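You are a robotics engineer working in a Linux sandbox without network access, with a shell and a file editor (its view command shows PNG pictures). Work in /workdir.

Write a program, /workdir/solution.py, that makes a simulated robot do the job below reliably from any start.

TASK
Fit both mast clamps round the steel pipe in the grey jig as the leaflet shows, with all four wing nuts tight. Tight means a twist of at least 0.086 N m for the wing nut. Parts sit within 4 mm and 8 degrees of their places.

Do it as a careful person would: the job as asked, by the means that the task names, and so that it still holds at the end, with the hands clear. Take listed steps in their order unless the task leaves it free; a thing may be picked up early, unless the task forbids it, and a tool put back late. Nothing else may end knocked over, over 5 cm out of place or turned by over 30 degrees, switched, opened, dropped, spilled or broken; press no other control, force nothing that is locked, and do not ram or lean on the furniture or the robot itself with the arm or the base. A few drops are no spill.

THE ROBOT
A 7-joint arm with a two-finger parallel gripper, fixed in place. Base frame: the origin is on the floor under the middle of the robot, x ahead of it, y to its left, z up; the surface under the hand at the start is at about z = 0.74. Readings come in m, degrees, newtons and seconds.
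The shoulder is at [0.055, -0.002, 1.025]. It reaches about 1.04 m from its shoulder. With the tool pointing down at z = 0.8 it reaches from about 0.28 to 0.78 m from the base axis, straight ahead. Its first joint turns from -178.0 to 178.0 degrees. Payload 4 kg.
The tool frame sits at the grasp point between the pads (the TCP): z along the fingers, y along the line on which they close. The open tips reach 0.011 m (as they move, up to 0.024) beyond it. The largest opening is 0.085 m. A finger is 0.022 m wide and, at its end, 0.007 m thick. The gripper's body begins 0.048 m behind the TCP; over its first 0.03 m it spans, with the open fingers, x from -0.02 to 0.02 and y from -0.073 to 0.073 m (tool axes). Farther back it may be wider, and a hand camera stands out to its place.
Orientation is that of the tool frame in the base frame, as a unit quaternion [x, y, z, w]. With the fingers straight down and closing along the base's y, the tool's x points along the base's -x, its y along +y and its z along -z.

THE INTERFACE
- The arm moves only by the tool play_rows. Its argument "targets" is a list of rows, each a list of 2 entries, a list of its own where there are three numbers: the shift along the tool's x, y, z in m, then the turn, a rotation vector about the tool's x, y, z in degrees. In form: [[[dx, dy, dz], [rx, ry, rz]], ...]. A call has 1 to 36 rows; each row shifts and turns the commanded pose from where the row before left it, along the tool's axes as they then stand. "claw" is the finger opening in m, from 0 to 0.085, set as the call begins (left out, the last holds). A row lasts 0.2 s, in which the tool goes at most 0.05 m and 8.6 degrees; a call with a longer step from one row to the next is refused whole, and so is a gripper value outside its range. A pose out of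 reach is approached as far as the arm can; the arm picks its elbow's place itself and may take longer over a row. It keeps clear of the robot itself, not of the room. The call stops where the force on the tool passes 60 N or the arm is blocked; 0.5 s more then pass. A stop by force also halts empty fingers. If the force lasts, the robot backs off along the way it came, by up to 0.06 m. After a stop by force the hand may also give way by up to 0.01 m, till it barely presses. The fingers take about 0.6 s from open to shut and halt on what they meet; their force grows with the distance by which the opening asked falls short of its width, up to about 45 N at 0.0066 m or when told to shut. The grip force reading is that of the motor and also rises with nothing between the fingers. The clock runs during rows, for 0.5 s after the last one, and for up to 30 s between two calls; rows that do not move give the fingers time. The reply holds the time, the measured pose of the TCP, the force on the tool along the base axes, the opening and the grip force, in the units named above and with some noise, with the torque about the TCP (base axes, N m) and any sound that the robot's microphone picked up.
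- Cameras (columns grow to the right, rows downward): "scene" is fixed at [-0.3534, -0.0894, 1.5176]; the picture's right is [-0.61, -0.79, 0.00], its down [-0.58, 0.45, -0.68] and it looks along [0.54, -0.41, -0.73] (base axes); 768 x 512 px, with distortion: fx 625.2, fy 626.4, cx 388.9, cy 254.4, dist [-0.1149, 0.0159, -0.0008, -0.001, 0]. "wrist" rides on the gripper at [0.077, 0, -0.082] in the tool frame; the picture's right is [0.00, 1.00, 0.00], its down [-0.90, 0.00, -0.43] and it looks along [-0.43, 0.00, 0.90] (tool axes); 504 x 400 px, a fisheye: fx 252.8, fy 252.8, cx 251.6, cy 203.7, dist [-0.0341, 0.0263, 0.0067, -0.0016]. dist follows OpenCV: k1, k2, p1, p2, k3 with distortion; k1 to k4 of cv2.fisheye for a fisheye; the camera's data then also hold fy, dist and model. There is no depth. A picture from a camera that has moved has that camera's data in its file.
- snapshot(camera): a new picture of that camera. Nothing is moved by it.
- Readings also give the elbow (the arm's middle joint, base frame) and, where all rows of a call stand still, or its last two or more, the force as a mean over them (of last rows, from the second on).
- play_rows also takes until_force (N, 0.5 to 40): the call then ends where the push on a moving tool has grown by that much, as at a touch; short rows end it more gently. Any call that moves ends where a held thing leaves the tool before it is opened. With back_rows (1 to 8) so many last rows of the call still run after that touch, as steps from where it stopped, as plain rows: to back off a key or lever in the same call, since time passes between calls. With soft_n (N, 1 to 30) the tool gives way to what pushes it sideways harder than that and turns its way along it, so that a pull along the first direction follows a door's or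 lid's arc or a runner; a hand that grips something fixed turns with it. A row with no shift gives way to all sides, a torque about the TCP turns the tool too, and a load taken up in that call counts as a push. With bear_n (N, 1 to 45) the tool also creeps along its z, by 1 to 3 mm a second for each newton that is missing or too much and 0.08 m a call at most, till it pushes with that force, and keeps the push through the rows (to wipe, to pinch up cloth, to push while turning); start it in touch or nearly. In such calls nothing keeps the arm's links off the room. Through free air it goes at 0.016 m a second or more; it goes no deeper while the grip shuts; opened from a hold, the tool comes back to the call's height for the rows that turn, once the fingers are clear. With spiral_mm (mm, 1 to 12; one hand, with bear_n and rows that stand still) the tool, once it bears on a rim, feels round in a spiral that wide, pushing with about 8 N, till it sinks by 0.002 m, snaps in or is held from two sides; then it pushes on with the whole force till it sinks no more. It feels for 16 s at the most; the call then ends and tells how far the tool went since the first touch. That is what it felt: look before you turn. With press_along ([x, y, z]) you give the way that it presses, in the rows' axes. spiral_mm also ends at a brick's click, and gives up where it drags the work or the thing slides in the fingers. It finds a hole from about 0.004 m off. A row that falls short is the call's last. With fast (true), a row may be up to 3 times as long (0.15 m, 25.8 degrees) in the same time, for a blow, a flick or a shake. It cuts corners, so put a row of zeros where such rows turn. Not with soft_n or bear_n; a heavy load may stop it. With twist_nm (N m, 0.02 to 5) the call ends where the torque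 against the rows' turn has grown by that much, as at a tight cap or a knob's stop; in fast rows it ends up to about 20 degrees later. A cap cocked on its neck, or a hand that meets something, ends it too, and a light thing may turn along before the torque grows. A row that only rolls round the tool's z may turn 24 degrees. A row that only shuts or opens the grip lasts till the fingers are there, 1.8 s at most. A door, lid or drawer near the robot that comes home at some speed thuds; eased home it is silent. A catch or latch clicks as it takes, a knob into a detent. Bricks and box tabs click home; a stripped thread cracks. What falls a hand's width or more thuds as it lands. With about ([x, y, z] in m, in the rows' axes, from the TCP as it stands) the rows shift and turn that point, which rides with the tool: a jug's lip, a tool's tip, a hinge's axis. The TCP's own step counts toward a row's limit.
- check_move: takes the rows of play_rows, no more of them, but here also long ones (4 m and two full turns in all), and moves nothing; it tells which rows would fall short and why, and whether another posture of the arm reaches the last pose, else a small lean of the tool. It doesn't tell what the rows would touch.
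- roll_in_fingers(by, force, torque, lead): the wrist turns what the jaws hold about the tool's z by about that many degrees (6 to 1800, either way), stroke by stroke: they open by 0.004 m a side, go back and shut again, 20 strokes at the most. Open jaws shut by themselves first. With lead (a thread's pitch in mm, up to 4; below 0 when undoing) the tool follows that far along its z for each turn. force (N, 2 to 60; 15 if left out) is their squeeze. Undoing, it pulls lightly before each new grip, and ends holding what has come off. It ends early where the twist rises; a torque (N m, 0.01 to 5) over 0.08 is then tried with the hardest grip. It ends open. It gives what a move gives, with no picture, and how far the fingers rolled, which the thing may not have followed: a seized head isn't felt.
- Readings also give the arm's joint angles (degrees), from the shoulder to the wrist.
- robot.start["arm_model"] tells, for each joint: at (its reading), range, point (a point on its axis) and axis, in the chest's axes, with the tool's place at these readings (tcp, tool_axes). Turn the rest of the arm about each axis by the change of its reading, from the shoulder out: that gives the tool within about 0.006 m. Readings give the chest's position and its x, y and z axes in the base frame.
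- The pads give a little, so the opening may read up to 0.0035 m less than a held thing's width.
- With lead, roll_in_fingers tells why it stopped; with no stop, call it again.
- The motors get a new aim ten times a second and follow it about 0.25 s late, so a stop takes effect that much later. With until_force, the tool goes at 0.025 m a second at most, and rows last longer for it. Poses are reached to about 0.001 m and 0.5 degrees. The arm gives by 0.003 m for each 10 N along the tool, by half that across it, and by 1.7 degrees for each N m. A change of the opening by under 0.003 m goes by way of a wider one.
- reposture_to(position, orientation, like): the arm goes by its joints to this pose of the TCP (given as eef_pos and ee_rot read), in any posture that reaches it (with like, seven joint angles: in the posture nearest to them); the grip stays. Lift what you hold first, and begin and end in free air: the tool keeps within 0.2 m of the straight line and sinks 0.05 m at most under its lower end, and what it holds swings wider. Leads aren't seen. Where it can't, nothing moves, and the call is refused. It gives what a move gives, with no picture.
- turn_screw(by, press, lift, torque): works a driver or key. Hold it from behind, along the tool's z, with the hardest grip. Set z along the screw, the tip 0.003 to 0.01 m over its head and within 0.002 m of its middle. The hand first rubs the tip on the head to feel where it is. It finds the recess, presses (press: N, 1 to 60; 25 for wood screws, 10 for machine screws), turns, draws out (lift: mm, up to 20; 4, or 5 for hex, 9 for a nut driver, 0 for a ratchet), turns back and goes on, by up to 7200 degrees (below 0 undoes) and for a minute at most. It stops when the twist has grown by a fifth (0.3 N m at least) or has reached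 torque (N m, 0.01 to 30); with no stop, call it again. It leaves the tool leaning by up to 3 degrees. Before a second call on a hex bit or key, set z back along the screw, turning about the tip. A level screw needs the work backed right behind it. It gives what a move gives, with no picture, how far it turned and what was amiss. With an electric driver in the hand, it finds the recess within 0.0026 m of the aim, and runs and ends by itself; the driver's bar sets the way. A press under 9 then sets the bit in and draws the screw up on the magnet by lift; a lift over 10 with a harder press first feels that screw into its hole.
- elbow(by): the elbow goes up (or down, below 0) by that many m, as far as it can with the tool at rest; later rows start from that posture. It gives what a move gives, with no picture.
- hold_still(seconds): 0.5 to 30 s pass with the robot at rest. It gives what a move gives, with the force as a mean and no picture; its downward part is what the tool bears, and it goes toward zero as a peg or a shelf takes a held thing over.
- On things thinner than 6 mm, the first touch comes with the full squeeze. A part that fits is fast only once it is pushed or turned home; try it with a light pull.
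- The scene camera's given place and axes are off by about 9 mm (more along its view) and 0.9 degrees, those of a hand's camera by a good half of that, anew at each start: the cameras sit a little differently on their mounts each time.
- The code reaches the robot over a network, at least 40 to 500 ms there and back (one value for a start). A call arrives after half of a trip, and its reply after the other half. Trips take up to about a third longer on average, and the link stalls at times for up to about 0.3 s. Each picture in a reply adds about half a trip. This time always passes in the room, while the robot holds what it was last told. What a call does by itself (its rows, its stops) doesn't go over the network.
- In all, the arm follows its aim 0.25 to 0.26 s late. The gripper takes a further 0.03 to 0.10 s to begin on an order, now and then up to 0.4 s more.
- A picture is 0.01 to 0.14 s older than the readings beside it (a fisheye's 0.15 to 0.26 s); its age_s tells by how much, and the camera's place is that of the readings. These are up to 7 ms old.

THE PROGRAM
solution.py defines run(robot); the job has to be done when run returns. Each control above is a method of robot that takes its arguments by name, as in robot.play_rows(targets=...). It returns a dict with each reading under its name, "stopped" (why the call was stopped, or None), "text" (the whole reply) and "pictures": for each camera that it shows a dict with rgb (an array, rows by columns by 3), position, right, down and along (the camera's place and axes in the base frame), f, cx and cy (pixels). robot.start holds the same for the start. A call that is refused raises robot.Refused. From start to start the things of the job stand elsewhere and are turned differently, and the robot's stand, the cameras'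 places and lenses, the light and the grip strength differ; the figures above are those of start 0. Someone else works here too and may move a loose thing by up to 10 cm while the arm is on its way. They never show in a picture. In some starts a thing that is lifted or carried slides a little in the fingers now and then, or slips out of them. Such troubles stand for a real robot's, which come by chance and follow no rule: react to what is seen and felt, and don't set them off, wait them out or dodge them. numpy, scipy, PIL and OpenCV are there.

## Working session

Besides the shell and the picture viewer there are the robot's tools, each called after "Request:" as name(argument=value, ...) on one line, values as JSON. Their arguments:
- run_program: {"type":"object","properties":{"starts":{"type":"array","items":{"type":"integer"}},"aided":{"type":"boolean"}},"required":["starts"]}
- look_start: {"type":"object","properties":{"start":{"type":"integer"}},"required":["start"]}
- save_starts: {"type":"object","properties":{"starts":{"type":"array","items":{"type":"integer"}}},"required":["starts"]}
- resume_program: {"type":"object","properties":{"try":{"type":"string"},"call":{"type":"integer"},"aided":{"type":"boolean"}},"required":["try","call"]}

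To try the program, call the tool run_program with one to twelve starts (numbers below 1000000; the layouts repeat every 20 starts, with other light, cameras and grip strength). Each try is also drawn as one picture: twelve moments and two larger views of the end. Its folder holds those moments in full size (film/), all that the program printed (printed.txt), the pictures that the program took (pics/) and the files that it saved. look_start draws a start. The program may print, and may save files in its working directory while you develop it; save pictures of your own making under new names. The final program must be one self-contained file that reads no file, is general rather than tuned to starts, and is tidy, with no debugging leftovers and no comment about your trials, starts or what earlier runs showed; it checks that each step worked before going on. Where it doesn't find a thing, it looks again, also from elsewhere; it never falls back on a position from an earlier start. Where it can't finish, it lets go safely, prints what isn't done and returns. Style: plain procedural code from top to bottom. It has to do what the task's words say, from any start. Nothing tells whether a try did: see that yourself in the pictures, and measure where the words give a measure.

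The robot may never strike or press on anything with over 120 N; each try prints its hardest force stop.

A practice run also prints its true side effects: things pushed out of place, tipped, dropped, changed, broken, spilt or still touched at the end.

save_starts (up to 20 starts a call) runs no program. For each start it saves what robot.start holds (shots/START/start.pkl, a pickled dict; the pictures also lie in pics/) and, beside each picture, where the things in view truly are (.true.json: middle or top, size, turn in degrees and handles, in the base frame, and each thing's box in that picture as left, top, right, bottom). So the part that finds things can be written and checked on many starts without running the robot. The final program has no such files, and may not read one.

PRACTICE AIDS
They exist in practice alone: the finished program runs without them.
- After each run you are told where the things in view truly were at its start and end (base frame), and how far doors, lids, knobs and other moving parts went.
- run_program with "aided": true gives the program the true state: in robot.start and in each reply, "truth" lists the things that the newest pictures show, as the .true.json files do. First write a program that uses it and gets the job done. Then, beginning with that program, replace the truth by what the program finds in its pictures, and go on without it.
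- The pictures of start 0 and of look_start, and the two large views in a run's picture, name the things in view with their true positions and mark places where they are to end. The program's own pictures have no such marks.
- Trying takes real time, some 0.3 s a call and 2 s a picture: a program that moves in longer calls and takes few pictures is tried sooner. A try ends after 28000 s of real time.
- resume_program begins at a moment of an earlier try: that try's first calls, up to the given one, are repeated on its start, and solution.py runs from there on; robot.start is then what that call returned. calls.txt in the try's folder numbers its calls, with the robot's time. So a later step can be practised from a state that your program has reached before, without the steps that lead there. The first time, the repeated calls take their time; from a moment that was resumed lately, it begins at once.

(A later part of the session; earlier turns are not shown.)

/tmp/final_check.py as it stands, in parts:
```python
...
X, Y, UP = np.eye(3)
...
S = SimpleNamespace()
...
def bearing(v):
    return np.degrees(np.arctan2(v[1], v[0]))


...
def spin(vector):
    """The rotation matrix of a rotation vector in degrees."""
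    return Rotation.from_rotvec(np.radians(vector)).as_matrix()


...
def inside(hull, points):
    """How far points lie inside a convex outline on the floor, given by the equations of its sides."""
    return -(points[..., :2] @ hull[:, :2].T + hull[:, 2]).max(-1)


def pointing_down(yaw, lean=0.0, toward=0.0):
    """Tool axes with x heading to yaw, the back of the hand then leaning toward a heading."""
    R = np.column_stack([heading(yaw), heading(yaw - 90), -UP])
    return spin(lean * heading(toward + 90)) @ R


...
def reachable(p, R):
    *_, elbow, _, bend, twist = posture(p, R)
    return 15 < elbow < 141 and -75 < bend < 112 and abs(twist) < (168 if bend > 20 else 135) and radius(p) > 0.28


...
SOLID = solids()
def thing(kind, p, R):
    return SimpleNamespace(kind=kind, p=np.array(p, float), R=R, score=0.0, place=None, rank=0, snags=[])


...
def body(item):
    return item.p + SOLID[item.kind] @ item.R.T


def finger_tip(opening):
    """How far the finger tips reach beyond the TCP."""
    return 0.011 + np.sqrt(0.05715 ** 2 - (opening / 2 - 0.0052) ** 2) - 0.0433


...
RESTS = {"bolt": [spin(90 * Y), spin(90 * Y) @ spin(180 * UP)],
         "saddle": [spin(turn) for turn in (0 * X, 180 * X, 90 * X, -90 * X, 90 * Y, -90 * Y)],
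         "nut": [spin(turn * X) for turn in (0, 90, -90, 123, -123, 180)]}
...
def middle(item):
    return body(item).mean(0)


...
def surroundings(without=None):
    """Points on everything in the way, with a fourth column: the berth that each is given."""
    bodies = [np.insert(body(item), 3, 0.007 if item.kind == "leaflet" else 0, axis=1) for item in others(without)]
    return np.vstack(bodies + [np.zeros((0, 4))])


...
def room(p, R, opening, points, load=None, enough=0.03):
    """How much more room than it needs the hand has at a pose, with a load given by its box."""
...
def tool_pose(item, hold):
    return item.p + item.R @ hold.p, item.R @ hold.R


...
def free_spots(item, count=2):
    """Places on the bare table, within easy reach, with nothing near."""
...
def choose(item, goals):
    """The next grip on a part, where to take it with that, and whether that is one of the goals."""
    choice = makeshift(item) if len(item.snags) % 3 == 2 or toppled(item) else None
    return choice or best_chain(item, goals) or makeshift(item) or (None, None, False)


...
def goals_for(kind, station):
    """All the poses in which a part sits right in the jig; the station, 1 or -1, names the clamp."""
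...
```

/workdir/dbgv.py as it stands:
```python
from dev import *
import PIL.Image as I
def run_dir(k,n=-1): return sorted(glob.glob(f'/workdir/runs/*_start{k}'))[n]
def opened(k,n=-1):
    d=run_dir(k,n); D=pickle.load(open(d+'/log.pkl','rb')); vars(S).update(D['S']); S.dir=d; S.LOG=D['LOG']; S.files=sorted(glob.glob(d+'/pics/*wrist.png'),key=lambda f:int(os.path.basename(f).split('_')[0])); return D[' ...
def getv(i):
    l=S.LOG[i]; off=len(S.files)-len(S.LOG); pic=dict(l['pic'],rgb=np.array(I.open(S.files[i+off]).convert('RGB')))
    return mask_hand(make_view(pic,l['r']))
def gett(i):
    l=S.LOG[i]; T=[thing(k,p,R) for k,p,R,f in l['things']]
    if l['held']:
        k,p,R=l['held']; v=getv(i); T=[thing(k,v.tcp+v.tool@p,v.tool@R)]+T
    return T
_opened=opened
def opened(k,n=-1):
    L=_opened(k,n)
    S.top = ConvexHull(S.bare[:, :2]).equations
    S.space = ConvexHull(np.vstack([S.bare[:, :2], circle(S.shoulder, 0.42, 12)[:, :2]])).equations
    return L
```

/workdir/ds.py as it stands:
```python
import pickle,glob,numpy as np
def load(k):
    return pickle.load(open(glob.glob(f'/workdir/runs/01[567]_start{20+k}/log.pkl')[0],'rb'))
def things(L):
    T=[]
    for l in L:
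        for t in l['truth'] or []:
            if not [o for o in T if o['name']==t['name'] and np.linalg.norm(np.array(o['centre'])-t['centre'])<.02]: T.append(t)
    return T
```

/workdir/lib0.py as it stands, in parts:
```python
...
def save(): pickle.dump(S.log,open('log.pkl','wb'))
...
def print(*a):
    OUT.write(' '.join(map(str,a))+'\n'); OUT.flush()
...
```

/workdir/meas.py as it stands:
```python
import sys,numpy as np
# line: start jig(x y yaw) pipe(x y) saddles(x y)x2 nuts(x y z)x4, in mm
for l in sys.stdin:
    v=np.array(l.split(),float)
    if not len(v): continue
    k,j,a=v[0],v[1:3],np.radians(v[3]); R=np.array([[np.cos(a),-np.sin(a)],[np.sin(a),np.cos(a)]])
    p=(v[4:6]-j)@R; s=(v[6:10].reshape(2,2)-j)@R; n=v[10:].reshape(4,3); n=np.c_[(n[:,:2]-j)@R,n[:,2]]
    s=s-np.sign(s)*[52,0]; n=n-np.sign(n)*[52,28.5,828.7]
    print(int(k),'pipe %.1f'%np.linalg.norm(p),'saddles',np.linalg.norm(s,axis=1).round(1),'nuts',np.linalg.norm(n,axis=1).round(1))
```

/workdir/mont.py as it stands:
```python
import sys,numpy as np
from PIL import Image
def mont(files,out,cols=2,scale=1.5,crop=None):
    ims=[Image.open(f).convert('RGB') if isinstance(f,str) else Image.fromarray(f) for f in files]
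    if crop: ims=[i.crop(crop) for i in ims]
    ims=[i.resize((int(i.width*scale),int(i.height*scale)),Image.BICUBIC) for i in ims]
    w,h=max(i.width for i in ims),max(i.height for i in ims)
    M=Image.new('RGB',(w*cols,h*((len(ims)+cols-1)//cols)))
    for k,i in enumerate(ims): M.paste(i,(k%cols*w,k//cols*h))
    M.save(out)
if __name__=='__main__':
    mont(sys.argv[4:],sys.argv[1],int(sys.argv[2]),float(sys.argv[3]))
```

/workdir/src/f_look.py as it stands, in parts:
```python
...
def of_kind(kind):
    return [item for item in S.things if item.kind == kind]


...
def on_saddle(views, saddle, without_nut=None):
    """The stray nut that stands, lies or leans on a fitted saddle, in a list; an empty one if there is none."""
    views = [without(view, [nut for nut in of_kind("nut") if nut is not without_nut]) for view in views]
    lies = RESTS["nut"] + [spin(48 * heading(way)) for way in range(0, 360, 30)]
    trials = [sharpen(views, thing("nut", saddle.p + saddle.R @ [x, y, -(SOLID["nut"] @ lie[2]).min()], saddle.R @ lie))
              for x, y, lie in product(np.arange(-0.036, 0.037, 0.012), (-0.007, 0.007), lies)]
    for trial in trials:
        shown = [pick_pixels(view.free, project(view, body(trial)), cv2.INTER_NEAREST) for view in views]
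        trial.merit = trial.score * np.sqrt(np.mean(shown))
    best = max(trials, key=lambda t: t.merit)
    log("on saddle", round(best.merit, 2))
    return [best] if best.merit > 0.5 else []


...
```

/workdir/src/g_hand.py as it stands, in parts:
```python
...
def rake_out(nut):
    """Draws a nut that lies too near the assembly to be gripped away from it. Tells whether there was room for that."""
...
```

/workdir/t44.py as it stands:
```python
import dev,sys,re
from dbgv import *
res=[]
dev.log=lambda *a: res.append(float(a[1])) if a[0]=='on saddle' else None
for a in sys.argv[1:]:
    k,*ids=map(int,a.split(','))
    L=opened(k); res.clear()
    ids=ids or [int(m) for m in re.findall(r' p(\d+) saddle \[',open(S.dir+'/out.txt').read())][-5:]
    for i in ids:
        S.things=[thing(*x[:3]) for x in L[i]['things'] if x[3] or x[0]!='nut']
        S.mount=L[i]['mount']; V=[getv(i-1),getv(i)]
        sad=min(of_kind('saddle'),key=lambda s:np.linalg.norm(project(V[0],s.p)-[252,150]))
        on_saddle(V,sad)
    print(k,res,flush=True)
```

```bash
cd /workdir && sed -i 's/return \[best\] if best.merit > 0.5 else \[\]/return [best] if best.merit > 0.52 else []/' src/f_look.py && cat > t46.py <<'EOF'
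import dev,sys,re,time
from dbgv import *
class Go(Exception): pass
def tr(p,R,claw=None): raise Go((((p-S.jig.p)@S.jig.R*1e3).round(), (R[:,2]@S.jig.R).round(2)))
dev.travel=tr
for k,i,c in ((61,131,(16,34,22)),(65,140,(96,66,7))):
    L=opened(k); S.things=[thing(*x[:3]) for x in L[i]['things']]; S.jig=of_kind('jig')[0]; S.held=None
    n=min(of_kind('nut'),key=lambda n:np.linalg.norm((middle(n)-S.jig.p)@S.jig.R*1e3-c)); print(k,((middle(n)-S.jig.p)@S.jig.R*1e3).round())
    t=time.time()
    try: print(rake_out(n))
    except Go as g: print('go',g)
    print(time.time()-t)
EOF
python t46.py; for k in 116 114 112 118; do echo $k; done | OMP_NUM_THREADS=1 xargs -P 2 -n 1 python t44.py
```

```text
61 [16. 34. 21.]
False
0.5776948928833008
65 [96. 66.  6.]
False
0.04292583465576172
114 []
116 [0.45, 0.44, 0.46, 0.45, 0.43]
112 [0.33, 0.37, 0.34, 0.46, 0.45]
118 [0.39, 0.43, 0.43, 0.41, 0.43]
```

```bash
cd /workdir && cat > t46.py <<'EOF'
import dev,sys,re,time
from dbgv import *
for k,i,c in ((61,131,(16,34,22)),(65,140,(96,66,7))):
    L=opened(k); S.things=[thing(*x[:3]) for x in L[i]['things']]; S.jig=of_kind('jig')[0]; S.held=None
    nut=min(of_kind('nut'),key=lambda n:np.linalg.norm((middle(n)-S.jig.p)@S.jig.R*1e3-c))
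    side = S.jig.R[:, 1] * np.sign((nut.p - S.jig.p) @ S.jig.R[:, 1]); top = np.r_[middle(nut)[:2], body(nut)[:, 2].max()]
    points=surroundings(nut); out=[]
    for aside,wy,lean,tow,yaw in product((0,.004,.008,.012),(0,30,-30,60,-60,90,-90),(0,8,16,24,36),range(0,360,45),(0,90,180,-90)):
        if lean==0 and tow: continue
        way=spin(wy*UP)@side; start=top-.004*way+aside*side
        R = pointing_down(bearing(way) + yaw, lean, bearing(way)+tow)
        p = start - finger_tip(0) * R[:, 2]
        end = p + (0.028 + 0.004) * way - (start[2] - body(nut)[:, 2].min() - 0.004 - lean / 7000) * UP
        P=(p - 0.02 * R[:, 2], p, end)
        if all(reachable(at,R) for at in P):
            r=[room(at,R,0,points) for at in P]; out.append((round(min(r)*1e3,1),aside,wy,lean,tow,yaw,np.round(np.array(r)*1e3,1).tolist()))
    print(k,len(out),sum(o[0]>0 for o in out))
    for o in sorted(out,key=lambda o:(o[0]<=0,o[1],-o[0]))[:12]: print('  ',o)
EOF
python t46.py 2>&1 | sed 's/np.float[0-9]*//g'
```

```text
61 2227 0
   ((-2.0), 0, 0, 0, 0, 90, [-1.2, -2.0, -1.8])
   ((-2.0), 0, 0, 0, 0, -90, [-1.2, -2.0, -1.8])
   ((-2.0), 0, 0, 8, 45, 90, [0.7, -2.0, 4.6])
   ((-2.0), 0, 0, 8, 45, -90, [0.7, -2.0, 4.6])
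   ((-2.0), 0, 0, 8, 90, 90, [-1.2, -2.0, 3.5])
   ((-2.0), 0, 0, 8, 90, -90, [-1.2, -2.0, 3.5])
   ((-2.0), 0, 0, 8, 135, 90, [-1.2, -2.0, -1.5])
   ((-2.0), 0, 0, 8, 135, -90, [-1.2, -2.0, -1.5])
   ((-2.0), 0, 0, 8, 180, 90, [-2.0, -2.0, -1.8])
   ((-2.0), 0, 0, 8, 180, -90, [-2.0, -2.0, -1.8])
   ((-2.0), 0, 0, 16, 90, 90, [-1.9, -2.0, -0.1])
   ((-2.0), 0, 0, 16, 90, -90, [-1.9, -2.0, -0.1])
65 614 5
   ((1.6), 0, -60, 36, 270, 0, [5.5, 1.6, 7.1])
   ((2.1), 0.004, -60, 36, 270, 0, [7.0, 2.1, 7.1])
   ((5.4), 0.008, -60, 36, 270, 0, [8.0, 5.4, 5.4])
   ((2.5), 0.012, -60, 36, 270, 0, [9.5, 5.6, 2.5])
   ((0.4), 0.012, -60, 16, 225, 0, [3.9, 0.4, 1.3])
   ((-1.2), 0, 30, 24, 180, -90, [10.9, 2.7, -1.2])
   ((-1.3), 0, 60, 36, 135, 90, [0.4, -1.3, -0.1])
   ((-1.3), 0, 60, 36, 135, -90, [0.7, -1.3, -0.1])
   ((-2.0), 0, -30, 36, 225, 0, [-2.0, -1.3, -0.1])
   ((-2.0), 0, -30, 36, 225, 180, [-2.0, -1.3, -0.1])
   ((-2.2), 0, -30, 24, 225, 0, [-2.0, -2.2, 4.5])
   ((-3.6), 0, -60, 16, 225, 0, [-1.8, -3.6, 5.1])
```

```bash
cd /workdir && python final.py && rm -rf src_043 && cp -r src src_043 && cp solution.py final_043.py && python -m pyflakes solution.py 2>/dev/null; grep -n -E "log\(|note\(|keep\(|open\(|pickle|STOP|truth" solution.py; diff <(cat final_036.py) solution.py | grep '^>' | cut -c1-135
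```

```text
undefined set()
unused globals set()
long lines []
2032 lines
473:    red, green, blue = np.log(picture["rgb"].astype(np.float32) + 10).transpose(2, 0, 1)
> def pinches(item):
>     """Ways to pinch a part as it lies: across the whole of it, or across a short piece of a U-bolt's rod."""
>     shape = SOLID[item.kind] @ item.R.T
>     pieces = [(shape, 0.08, (0, 0.006, -0.006))]
>     if item.kind == "bolt":
>         marks = [side * LEG_Y * Y - depth * UP for side, depth in product((1, -1), (0.012, 0.035))]
>         pieces += [(shape[np.linalg.norm(SOLID["bolt"] - mark, axis=1) < 0.012], 0.0135, (0,))
>                    for mark in marks + list(bolt_line(3)[0])]
>     for piece, widest, slides in pieces:
>         centre = piece.mean(0)
>         deepest = min(0.008, item.p[2] + centre[2] - ground(item.p + centre[None])[0] - 0.0008)
>         for yaw, along, depth in product(range(0, 360, 15), slides, (deepest, 0.002) if deepest > 0.005 else (deepest,)):
>             across = (piece - centre) @ heading(yaw - 90)
>             width = np.ptp(across)
>             at = centre + (across.max() + across.min()) / 2 * heading(yaw - 90) + along * heading(yaw)
>             cost = 60 * width + 300 * abs(along) + 5 * (depth < deepest) + 8 * (piece is not shape)
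>             for pitch in (0, 15, -15, 30, -30, 45, -45) if width < widest else ():
>                 hold = grip(yaw, pitch, at, depth, width, 0.008, cost, lie=item.R)
>                 hold.shut = 0
>                 yield hold
> 
> 
>     """A grip that just pinches a part, and nothing else, and a place with more room to take it to; or None."""
>     for hold in pinches(flat):
>         between = np.array([[[-0.011, -hold.width / 2, -0.01], [0.011, hold.width / 2, finger_tip(hold.width)]]])
>         if not len(gaps(between, *tool_pose(flat, hold), points, 0.0005)[0]):
>             failed = sum(np.linalg.norm(hold.R - snag.R) < 0.6 for snag in item.snags)
>             options.append((hold.cost + 3 * failed + effort(flat, hold, points), hold))
> # The camera's place on the tool, and the way from there to the middle of what the fingers leave in view.
> CAMERA, SIGHT = np.array([0.077, 0.0, -0.082]), unit(np.array([-0.15, 0, 1]))
>     p = target - R @ (CAMERA + distance * SIGHT)
> def hiding(target, sight, points):
>     """How many of these points lie before a place, for a look along sight."""
>     before = (target - points) @ sight
>     return np.sum((before > 0.02) & (np.linalg.norm(points + before[:, None] * sight - target, axis=1) < 0.012))
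> 
> 
> def look_at(target, distance, past, avoid=None):
>     """A picture of a place, past these things, from as steeply above as can be, but not from where avoid was taken."""
>     points = np.vstack([body(item) for item in past] + [target])
>     a, options = azimuth(target), []
>     for twist, lean in product(range(-120, 121, 30), (0, 10, 20, 30, 40)):
>         for toward in (180, 110, -110, 0) if lean else (180,):
>             hidden = hiding(target, pointing_down(a + twist, lean, a + toward) @ SIGHT, points)
>             cost = abs(twist - twist_at(S.p, S.R)) / 100 + lean / 15 + 0.3 * (toward != 180) + min(4, hidden / 6)
>             options += [(cost + 40 * further, distance + further, twist, lean, toward) for further in (0, 0.04, 0.09)]
> def look_twice(target, distance, past=()):
>     first = look_at(target, distance, past)
>     return [first, look_at(target, distance, past, first)]
>     """The stray nut that stands, lies or leans on a fitted saddle, in a list; an empty one if there is none."""
>     lies = RESTS["nut"] + [spin(48 * heading(way)) for way in range(0, 360, 30)]
>     trials = [sharpen(views, thing("nut", saddle.p + saddle.R @ [x, y, -(SOLID["nut"] @ lie[2]).min()], saddle.R @ lie))
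>               for x, y, lie in product(np.arange(-0.036, 0.037, 0.012), (-0.007, 0.007), lies)]
>     for trial in trials:
>         shown = [pick_pixels(view.free, project(view, body(trial)), cv2.INTER_NEAREST) for view in views]
>         trial.merit = trial.score * np.sqrt(np.mean(shown))
>     best = max(trials, key=lambda t: t.merit)
>     return [best] if best.merit > 0.52 else []
>     for side in (0, 1, -1) if kind == "nut" else (0,):
>         if missing(kind):
>             centre = S.jig.p + S.jig.R @ [0, side * 0.028, 0.02]
>             views = look_twice(centre, 0.19, S.things) if side else look_twice(centre, 0.21)
>             S.things += [item for item in find_near(views, kind, centre) if item.score > 0.55]
>             views = look_twice(centre, 0.2 if item.kind == "pipe" else 0.16, others(item))
>         S.bare = S.bare[np.linalg.norm((S.bare[:, :3] - middle(pose))[:, :2], axis=1) > 0.07]
>     return any(draw_over(nut, top - 0.004 * way + aside * side, way, 0.028, (90, -90), (0, 12, 24, 36, 45))
>                for aside, way in product((0, 0.004, 0.008), ways))
> INSERTS = {"bolt": (0.08, 0.05, 6, 0.003), "pipe": (0.09, 0.07, 8, 0.01), "saddle": (0.05, 0.016, 6, 0.003)}
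```

Request:
run_program(starts=[120,121,122,123,124,125,126,127,128,129])

```text
start 120: the program ran to its end; ended at 1518 s after 807 calls; force stops 0; side effects: none; picture: runs/043_start120/film.png
truly, at the start (base frame, m): grey clamp jig middle [0.159, -0.514, 0.773], turned 143.0 degrees; short steel pipe middle [0.449, -0.653, 0.77], turned -170.0 degrees; u-bolt middle [0.483, -0.545, 0.758], turned 100.0 degrees; pipe saddle middle [-0.113, -0.641, 0.756], turned -34.0 degrees; u-bolt middle [0.38, -0.563, 0.758], turned 100.0 degrees; pipe saddle middle [-0.045, -0.403, 0.752], turned 54.0 degrees; wing nut middle [0.004, -0.477, 0.75], turned 99.0 degrees; wing nut middle [-0.094, -0.47, 0.75], turned 13.0 degrees; wing nut middle [0.008, -0.708, 0.75], turned -143.0 degrees; wing nut middle [-0.188, -0.626, 0.754], turned -93.0 degrees; red saddle tray middle [-0.13, -0.608, 0.746], turned 180.0 degrees; blue shorts middle [-0.359, -0.732, 0.772]
truly, at the end (base frame, m): grey clamp jig middle [0.159, -0.514, 0.773], turned 143.0 degrees; short steel pipe middle [0.159, -0.514, 0.784], turned -38.0 degrees; u-bolt middle [0.118, -0.482, 0.79], turned -38.0 degrees; pipe saddle middle [0.118, -0.482, 0.807], turned -38.0 degrees; u-bolt middle [0.2, -0.545, 0.79], turned -38.0 degrees; pipe saddle middle [0.201, -0.545, 0.807], turned -38.0 degrees; wing nut middle [0.219, -0.522, 0.828], turned -40.0 degrees; wing nut middle [0.184, -0.567, 0.83], turned -113.0 degrees; wing nut middle [0.1, -0.505, 0.828], turned -144.0 degrees; wing nut middle [0.135, -0.46, 0.829], turned 137.0 degrees; red saddle tray middle [-0.13, -0.608, 0.746], turned 180.0 degrees; mast clamps leaflet middle [0.155, -0.838, 0.873], turned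 180.0 degrees
Setback: a move was stopped: stopped in row 20: the held thing left the tool; the commanded pose is now the measured one
Both clamps are fitted and tight.

start 121: the program ran to its end; ended at 1509 s after 834 calls; force stops 0; side effects: none; picture: runs/043_start121/film.png
truly, at the start (base frame, m): grey clamp jig middle [0.678, -0.095, 0.773], turned -90.0 degrees; short steel pipe middle [0.535, 0.115, 0.764], turned 91.0 degrees; u-bolt middle [0.67, 0.241, 0.758], turned 179.0 degrees; pipe saddle middle [0.571, -0.519, 0.752], turned 81.0 degrees; u-bolt middle [0.668, 0.137, 0.758], turned 179.0 degrees; pipe saddle middle [0.628, -0.346, 0.754], turned 85.0 degrees; wing nut middle [0.775, -0.176, 0.75], turned 93.0 degrees; wing nut middle [0.778, -0.116, 0.75], turned -86.0 degrees; wing nut middle [0.554, -0.13, 0.75], turned -26.0 degrees; wing nut middle [0.643, -0.29, 0.754], turned -8.0 degrees
truly, at the end (base frame, m): grey clamp jig middle [0.678, -0.095, 0.773], turned -90.0 degrees; short steel pipe middle [0.678, -0.095, 0.784], turned -91.0 degrees; u-bolt middle [0.679, -0.043, 0.79], turned -90.0 degrees; pipe saddle middle [0.679, -0.043, 0.807], turned 89.0 degrees; u-bolt middle [0.678, -0.147, 0.79], turned -91.0 degrees; pipe saddle middle [0.679, -0.147, 0.807], turned 89.0 degrees; wing nut middle [0.651, -0.042, 0.829], turned -112.0 degrees; wing nut middle [0.708, -0.043, 0.828], turned -19.0 degrees; wing nut middle [0.708, -0.147, 0.827], turned -170.0 degrees; wing nut middle [0.651, -0.147, 0.83], turned 85.0 degrees; red saddle tray middle [0.721, -0.372, 0.746], turned -89.0 degrees; red pipe tray middle [0.715, 0.188, 0.749], turned -91.0 degrees
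Both clamps are fitted and tight.

start 122: the program ran to its end; ended at 1549 s after 797 calls; force stops 0; side effects: none; picture: runs/043_start122/film.png
truly, at the start (base frame, m): grey clamp jig middle [0.52, -0.143, 0.773], turned 154.0 degrees; short steel pipe middle [0.695, 0.194, 0.77], turned -84.0 degrees; u-bolt middle [0.59, 0.235, 0.758], turned -174.0 degrees; pipe saddle middle [0.709, -0.105, 0.752], turned 23.0 degrees; u-bolt middle [0.6, 0.132, 0.758], turned -174.0 degrees; pipe saddle middle [0.463, -0.358, 0.752], turned 157.0 degrees; wing nut middle [0.628, 0.017, 0.75], turned -124.0 degrees; wing nut middle [0.525, -0.277, 0.75], turned 127.0 degrees; wing nut middle [0.788, -0.442, 0.75], turned -105.0 degrees; wing nut middle [0.557, -0.529, 0.75], turned 1.0 degrees; red saddle tray middle [0.658, -0.38, 0.746], turned -90.0 degrees; mast clamps leaflet middle [0.884, -0.168, 0.873], turned -92.0 degrees
truly, at the end (base frame, m): grey clamp jig middle [0.52, -0.143, 0.773], turned 154.0 degrees; short steel pipe middle [0.519, -0.143, 0.784], turned 154.0 degrees; u-bolt middle [0.473, -0.12, 0.79], turned 154.0 degrees; pipe saddle middle [0.474, -0.12, 0.807], turned -26.0 degrees; u-bolt middle [0.567, -0.166, 0.79], turned 154.0 degrees; pipe saddle middle [0.567, -0.165, 0.807], turned 154.0 degrees; wing nut middle [0.555, -0.19, 0.83], turned -59.0 degrees; wing nut middle [0.58, -0.139, 0.828], turned 19.0 degrees; wing nut middle [0.46, -0.146, 0.829], turned -54.0 degrees; wing nut middle [0.486, -0.095, 0.829], turned -167.0 degrees; red saddle tray middle [0.658, -0.38, 0.746], turned -90.0 degrees; mast clamps leaflet middle [0.884, -0.168, 0.873], turned -92.0 degrees
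Both clamps are fitted and tight.

start 123: the program ran to its end; ended at 979 s after 586 calls; force stops 0; side effects: none; picture: runs/043_start123/film.png
truly, at the start (base frame, m): grey clamp jig middle [0.54, 0.133, 0.773], turned -178.0 degrees; short steel pipe middle [0.693, 0.335, 0.77], turned -92.0 degrees; u-bolt middle [0.594, 0.389, 0.758], turned 178.0 degrees; pipe saddle middle [0.592, -0.389, 0.752], turned 91.0 degrees; u-bolt middle [0.591, 0.285, 0.758], turned 178.0 degrees; pipe saddle middle [0.673, -0.257, 0.756], turned -100.0 degrees; wing nut middle [0.622, -0.029, 0.75], turned -84.0 degrees; wing nut middle [0.81, -0.211, 0.75], turned 95.0 degrees; wing nut middle [0.5, -0.048, 0.75], turned -72.0 degrees; wing nut middle [0.727, 0.009, 0.75], turned -144.0 degrees; red saddle tray middle [0.644, -0.206, 0.746], turned -100.0 degrees
truly, at the end (base frame, m): grey clamp jig middle [0.492, 0.082, 0.773], turned -176.0 degrees; short steel pipe middle [0.492, 0.082, 0.784], turned -176.0 degrees; u-bolt middle [0.44, 0.078, 0.79], turned -177.0 degrees; pipe saddle middle [0.546, 0.085, 0.807], turned -176.0 degrees; u-bolt middle [0.545, 0.085, 0.79], turned -177.0 degrees; pipe saddle middle [0.56, -0.653, 0.752], turned -129.0 degrees; wing nut middle [0.622, -0.029, 0.75], turned -84.0 degrees; wing nut middle [0.81, -0.211, 0.75], turned 95.0 degrees; wing nut middle [0.532, -0.053, 0.75], turned 93.0 degrees; wing nut middle [0.727, 0.009, 0.75], turned -144.0 degrees; red saddle tray middle [0.644, -0.206, 0.746], turned -100.0 degrees
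Setback: the jig does not show clearly
Setback: a move was stopped: stopped in row 16: the held thing left the tool; the commanded pose is now the measured one
Setback: a move was stopped: stopped in row 1: the held thing left the tool; the commanded pose is now the measured one
Setback: a move was stopped: the held thing left the tool; the commanded pose is now the measured one
Setback: there is no way to grip the saddle
Setback: there is no way to grip the saddle
Setback: there is no way to grip the saddle
Setback: there is no way to grip the saddle
Setback: there is no way to grip the saddle
Setback: there is no way to grip the saddle
Setback: there is no way to grip the saddle
Setback: there is no way to grip the saddle
Setback: there is no way to grip the saddle
Not done: set a saddle on a U-bolt; run a wing nut down; tighten a wing nut; make sure that a wing nut is still tight; look the assembly over

start 124: the program ran to its end; ended at 1547 s after 787 calls; force stops 0; side effects: none; picture: runs/043_start124/film.png
truly, at the start (base frame, m): grey clamp jig middle [0.609, -0.043, 0.773], turned -73.0 degrees; short steel pipe middle [0.756, 0.237, 0.77], turned -95.0 degrees; u-bolt middle [0.661, 0.298, 0.758], turned 175.0 degrees; pipe saddle middle [0.52, -0.266, 0.752], turned 173.0 degrees; u-bolt middle [0.651, 0.194, 0.758], turned 175.0 degrees; pipe saddle middle [0.674, -0.386, 0.756], turned 175.0 degrees; wing nut middle [0.527, -0.435, 0.75], turned 39.0 degrees; wing nut middle [0.764, -0.234, 0.754], turned 29.0 degrees; wing nut middle [0.575, -0.246, 0.75], turned -176.0 degrees; wing nut middle [0.662, -0.296, 0.754], turned 32.0 degrees; red pipe tray middle [0.701, 0.242, 0.749], turned -95.0 degrees
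truly, at the end (base frame, m): grey clamp jig middle [0.609, -0.043, 0.773], turned -73.0 degrees; short steel pipe middle [0.609, -0.043, 0.784], turned 107.0 degrees; u-bolt middle [0.594, 0.007, 0.79], turned -74.0 degrees; pipe saddle middle [0.625, -0.092, 0.807], turned -73.0 degrees; u-bolt middle [0.624, -0.093, 0.79], turned -74.0 degrees; pipe saddle middle [0.594, 0.007, 0.807], turned -73.0 degrees; wing nut middle [0.599, -0.1, 0.83], turned 119.0 degrees; wing nut middle [0.567, -0.001, 0.829], turned 158.0 degrees; wing nut middle [0.654, -0.084, 0.827], turned -15.0 degrees; wing nut middle [0.621, 0.015, 0.829], turned -168.0 degrees; red saddle tray middle [0.708, -0.326, 0.746], turned -90.0 degrees
Both clamps are fitted and tight.

start 125: the program ran to its end; ended at 1578 s after 877 calls; force stops 0; side effects: none; picture: runs/043_start125/film.png
truly, at the start (base frame, m): grey clamp jig middle [0.749, 0.036, 0.773], turned -70.0 degrees; short steel pipe middle [0.804, 0.296, 0.77], turned -86.0 degrees; u-bolt middle [0.7, 0.34, 0.758], turned -176.0 degrees; pipe saddle middle [0.84, -0.237, 0.756], turned 33.0 degrees; u-bolt middle [0.708, 0.237, 0.758], turned -176.0 degrees; pipe saddle middle [0.856, -0.378, 0.754], turned 100.0 degrees; wing nut middle [0.612, -0.316, 0.75], turned 134.0 degrees; wing nut middle [0.683, -0.162, 0.75], turned 21.0 degrees; wing nut middle [0.601, -0.263, 0.75], turned -165.0 degrees; wing nut middle [0.646, -0.395, 0.75], turned 76.0 degrees
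truly, at the end (base frame, m): grey clamp jig middle [0.749, 0.036, 0.773], turned -70.0 degrees; short steel pipe middle [0.749, 0.037, 0.784], turned 110.0 degrees; pipe saddle middle [0.767, -0.013, 0.807], turned 110.0 degrees; pipe saddle middle [0.732, 0.085, 0.807], turned 110.0 degrees; wing nut middle [0.741, -0.022, 0.829], turned -41.0 degrees; wing nut middle [0.759, 0.094, 0.828], turned -143.0 degrees; wing nut middle [0.794, -0.003, 0.828], turned 20.0 degrees; wing nut middle [0.705, 0.076, 0.829], turned 175.0 degrees
Setback: a move was stopped: stopped in row 1: the held thing left the tool; the commanded pose is now the measured one
Both clamps are fitted and tight.

start 126: the program ran to its end; ended at 1580 s after 821 calls; force stops 0; side effects: none; picture: runs/043_start126/film.png
truly, at the start (base frame, m): grey clamp jig middle [0.546, -0.083, 0.773], turned -167.0 degrees; short steel pipe middle [0.513, 0.145, 0.764], turned -82.0 degrees; u-bolt middle [0.612, 0.342, 0.758], turned -180.0 degrees; pipe saddle middle [0.675, -0.291, 0.756], turned -90.0 degrees; u-bolt middle [0.612, 0.238, 0.758], turned -180.0 degrees; pipe saddle middle [0.467, -0.338, 0.752], turned -41.0 degrees; wing nut middle [0.69, -0.376, 0.754], turned 150.0 degrees; wing nut middle [0.555, -0.446, 0.75], turned -135.0 degrees; wing nut middle [0.62, -0.355, 0.754], turned 69.0 degrees; wing nut middle [0.754, -0.136, 0.75], turned -65.0 degrees; red saddle tray middle [0.66, -0.286, 0.746], turned -86.0 degrees
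truly, at the end (base frame, m): grey clamp jig middle [0.546, -0.083, 0.773], turned -167.0 degrees; short steel pipe middle [0.547, -0.083, 0.784], turned -167.0 degrees; u-bolt middle [0.495, -0.094, 0.79], turned -167.0 degrees; pipe saddle middle [0.496, -0.094, 0.807], turned -167.0 degrees; u-bolt middle [0.597, -0.072, 0.79], turned 13.0 degrees; pipe saddle middle [0.598, -0.071, 0.807], turned 13.0 degrees; wing nut middle [0.502, -0.122, 0.829], turned -97.0 degrees; wing nut middle [0.603, -0.099, 0.829], turned -102.0 degrees; wing nut middle [0.591, -0.043, 0.828], turned -20.0 degrees; wing nut middle [0.489, -0.066, 0.829], turned 131.0 degrees; red saddle tray middle [0.66, -0.286, 0.746], turned -86.0 degrees; mast clamps leaflet middle [0.894, 0.041, 0.873], turned -86.0 degrees
Both clamps are fitted and tight.

start 127: the program ran to its end; ended at 1425 s after 805 calls; force stops 0; side effects: none; picture: runs/043_start127/film.png
truly, at the start (base frame, m): grey clamp jig middle [0.558, -0.081, 0.773], turned -173.0 degrees; short steel pipe middle [0.708, 0.222, 0.77], turned -91.0 degrees; u-bolt middle [0.608, 0.275, 0.758], turned 179.0 degrees; pipe saddle middle [0.756, -0.335, 0.756], turned 154.0 degrees; u-bolt middle [0.607, 0.171, 0.758], turned 179.0 degrees; pipe saddle middle [0.49, -0.323, 0.752], turned -142.0 degrees; wing nut middle [0.499, 0.047, 0.75], turned -27.0 degrees; wing nut middle [0.491, -0.217, 0.75], turned 14.0 degrees; wing nut middle [0.737, -0.141, 0.75], turned -121.0 degrees; wing nut middle [0.655, -0.367, 0.754], turned 11.0 degrees
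truly, at the end (base frame, m): grey clamp jig middle [0.558, -0.081, 0.773], turned -173.0 degrees; short steel pipe middle [0.56, -0.081, 0.784], turned -173.0 degrees; u-bolt middle [0.506, -0.088, 0.79], turned -174.0 degrees; pipe saddle middle [0.506, -0.088, 0.807], turned 7.0 degrees; u-bolt middle [0.609, -0.074, 0.79], turned 7.0 degrees; pipe saddle middle [0.61, -0.073, 0.807], turned -173.0 degrees; wing nut middle [0.606, -0.044, 0.827], turned 178.0 degrees; wing nut middle [0.613, -0.101, 0.83], turned 55.0 degrees; wing nut middle [0.503, -0.06, 0.829], turned 17.0 degrees; wing nut middle [0.51, -0.117, 0.828], turned 133.0 degrees; red saddle tray middle [0.671, -0.327, 0.746], turned -92.0 degrees; mast clamps leaflet middle [0.892, -0.055, 0.873], turned -91.0 degrees
Both clamps are fitted and tight.

start 128: the program ran to its end; ended at 1631 s after 851 calls; force stops 0; side effects: none; picture: runs/043_start128/film.png
truly, at the start (base frame, m): grey clamp jig middle [0.562, 0.025, 0.773], turned 81.0 degrees; short steel pipe middle [0.705, 0.271, 0.77], turned -89.0 degrees; u-bolt middle [0.603, 0.322, 0.758], turned -179.0 degrees; pipe saddle middle [0.553, -0.359, 0.754], turned -84.0 degrees; u-bolt middle [0.604, 0.218, 0.758], turned -179.0 degrees; pipe saddle middle [0.52, -0.202, 0.752], turned -28.0 degrees; wing nut middle [0.562, -0.45, 0.75], turned -77.0 degrees; wing nut middle [0.731, -0.289, 0.754], turned -178.0 degrees; wing nut middle [0.779, -0.358, 0.75], turned -74.0 degrees; wing nut middle [0.704, -0.116, 0.75], turned -63.0 degrees; red pipe tray middle [0.65, 0.271, 0.749], turned -89.0 degrees
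truly, at the end (base frame, m): grey clamp jig middle [0.562, 0.025, 0.773], turned 81.0 degrees; short steel pipe middle [0.562, 0.024, 0.784], turned -99.0 degrees; u-bolt middle [0.554, -0.026, 0.79], turned 80.0 degrees; pipe saddle middle [0.555, -0.026, 0.807], turned -99.0 degrees; u-bolt middle [0.57, 0.076, 0.79], turned 81.0 degrees; pipe saddle middle [0.57, 0.076, 0.807], turned 81.0 degrees; wing nut middle [0.599, 0.071, 0.828], turned 87.0 degrees; wing nut middle [0.527, -0.022, 0.829], turned 3.0 degrees; wing nut middle [0.583, -0.031, 0.828], turned -124.0 degrees; wing nut middle [0.543, 0.08, 0.829], turned -174.0 degrees; mast clamps leaflet middle [0.877, 0.009, 0.873], turned -90.0 degrees; red saddle tray middle [0.658, -0.28, 0.746], turned -90.0 degrees; red pipe tray middle [0.65, 0.271, 0.749], turned -89.0 degrees
Setback: a move was stopped: the held thing left the tool; the commanded pose is now the measured one
Both clamps are fitted and tight.

start 129: the program ran to its end; ended at 1431 s after 821 calls; force stops 0; side effects: none; picture: runs/043_start129/film.png
truly, at the start (base frame, m): grey clamp jig middle [0.585, -0.072, 0.773], turned 39.0 degrees; short steel pipe middle [0.717, 0.171, 0.77], turned -91.0 degrees; u-bolt middle [0.617, 0.225, 0.758], turned 179.0 degrees; pipe saddle middle [0.474, -0.277, 0.752], turned 119.0 degrees; u-bolt middle [0.615, 0.121, 0.758], turned 179.0 degrees; pipe saddle middle [0.799, -0.431, 0.752], turned -134.0 degrees; wing nut middle [0.684, -0.434, 0.754], turned 166.0 degrees; wing nut middle [0.687, -0.307, 0.754], turned 42.0 degrees; wing nut middle [0.577, -0.22, 0.75], turned 165.0 degrees; wing nut middle [0.545, -0.525, 0.75], turned 143.0 degrees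; red pipe tray middle [0.662, 0.172, 0.749], turned -91.0 degrees; mast clamps leaflet middle [0.882, -0.15, 0.873], turned -89.0 degrees
truly, at the end (base frame, m): grey clamp jig middle [0.585, -0.072, 0.773], turned 39.0 degrees; short steel pipe middle [0.585, -0.072, 0.784], turned -142.0 degrees; u-bolt middle [0.544, -0.104, 0.79], turned 38.0 degrees; pipe saddle middle [0.626, -0.039, 0.807], turned 38.0 degrees; u-bolt middle [0.626, -0.04, 0.79], turned 38.0 degrees; pipe saddle middle [0.544, -0.104, 0.807], turned -142.0 degrees; wing nut middle [0.562, -0.127, 0.828], turned -53.0 degrees; wing nut middle [0.642, -0.061, 0.83], turned 136.0 degrees; wing nut middle [0.607, -0.016, 0.828], turned 28.0 degrees; wing nut middle [0.527, -0.082, 0.829], turned 13.0 degrees; mast clamps leaflet middle [0.882, -0.15, 0.873], turned -89.0 degrees; red pipe tray middle [0.662, 0.172, 0.749], turned -91.0 degrees; red saddle tray middle [0.658, -0.38, 0.746], turned -90.0 degrees
Both clamps are fitted and tight.
```

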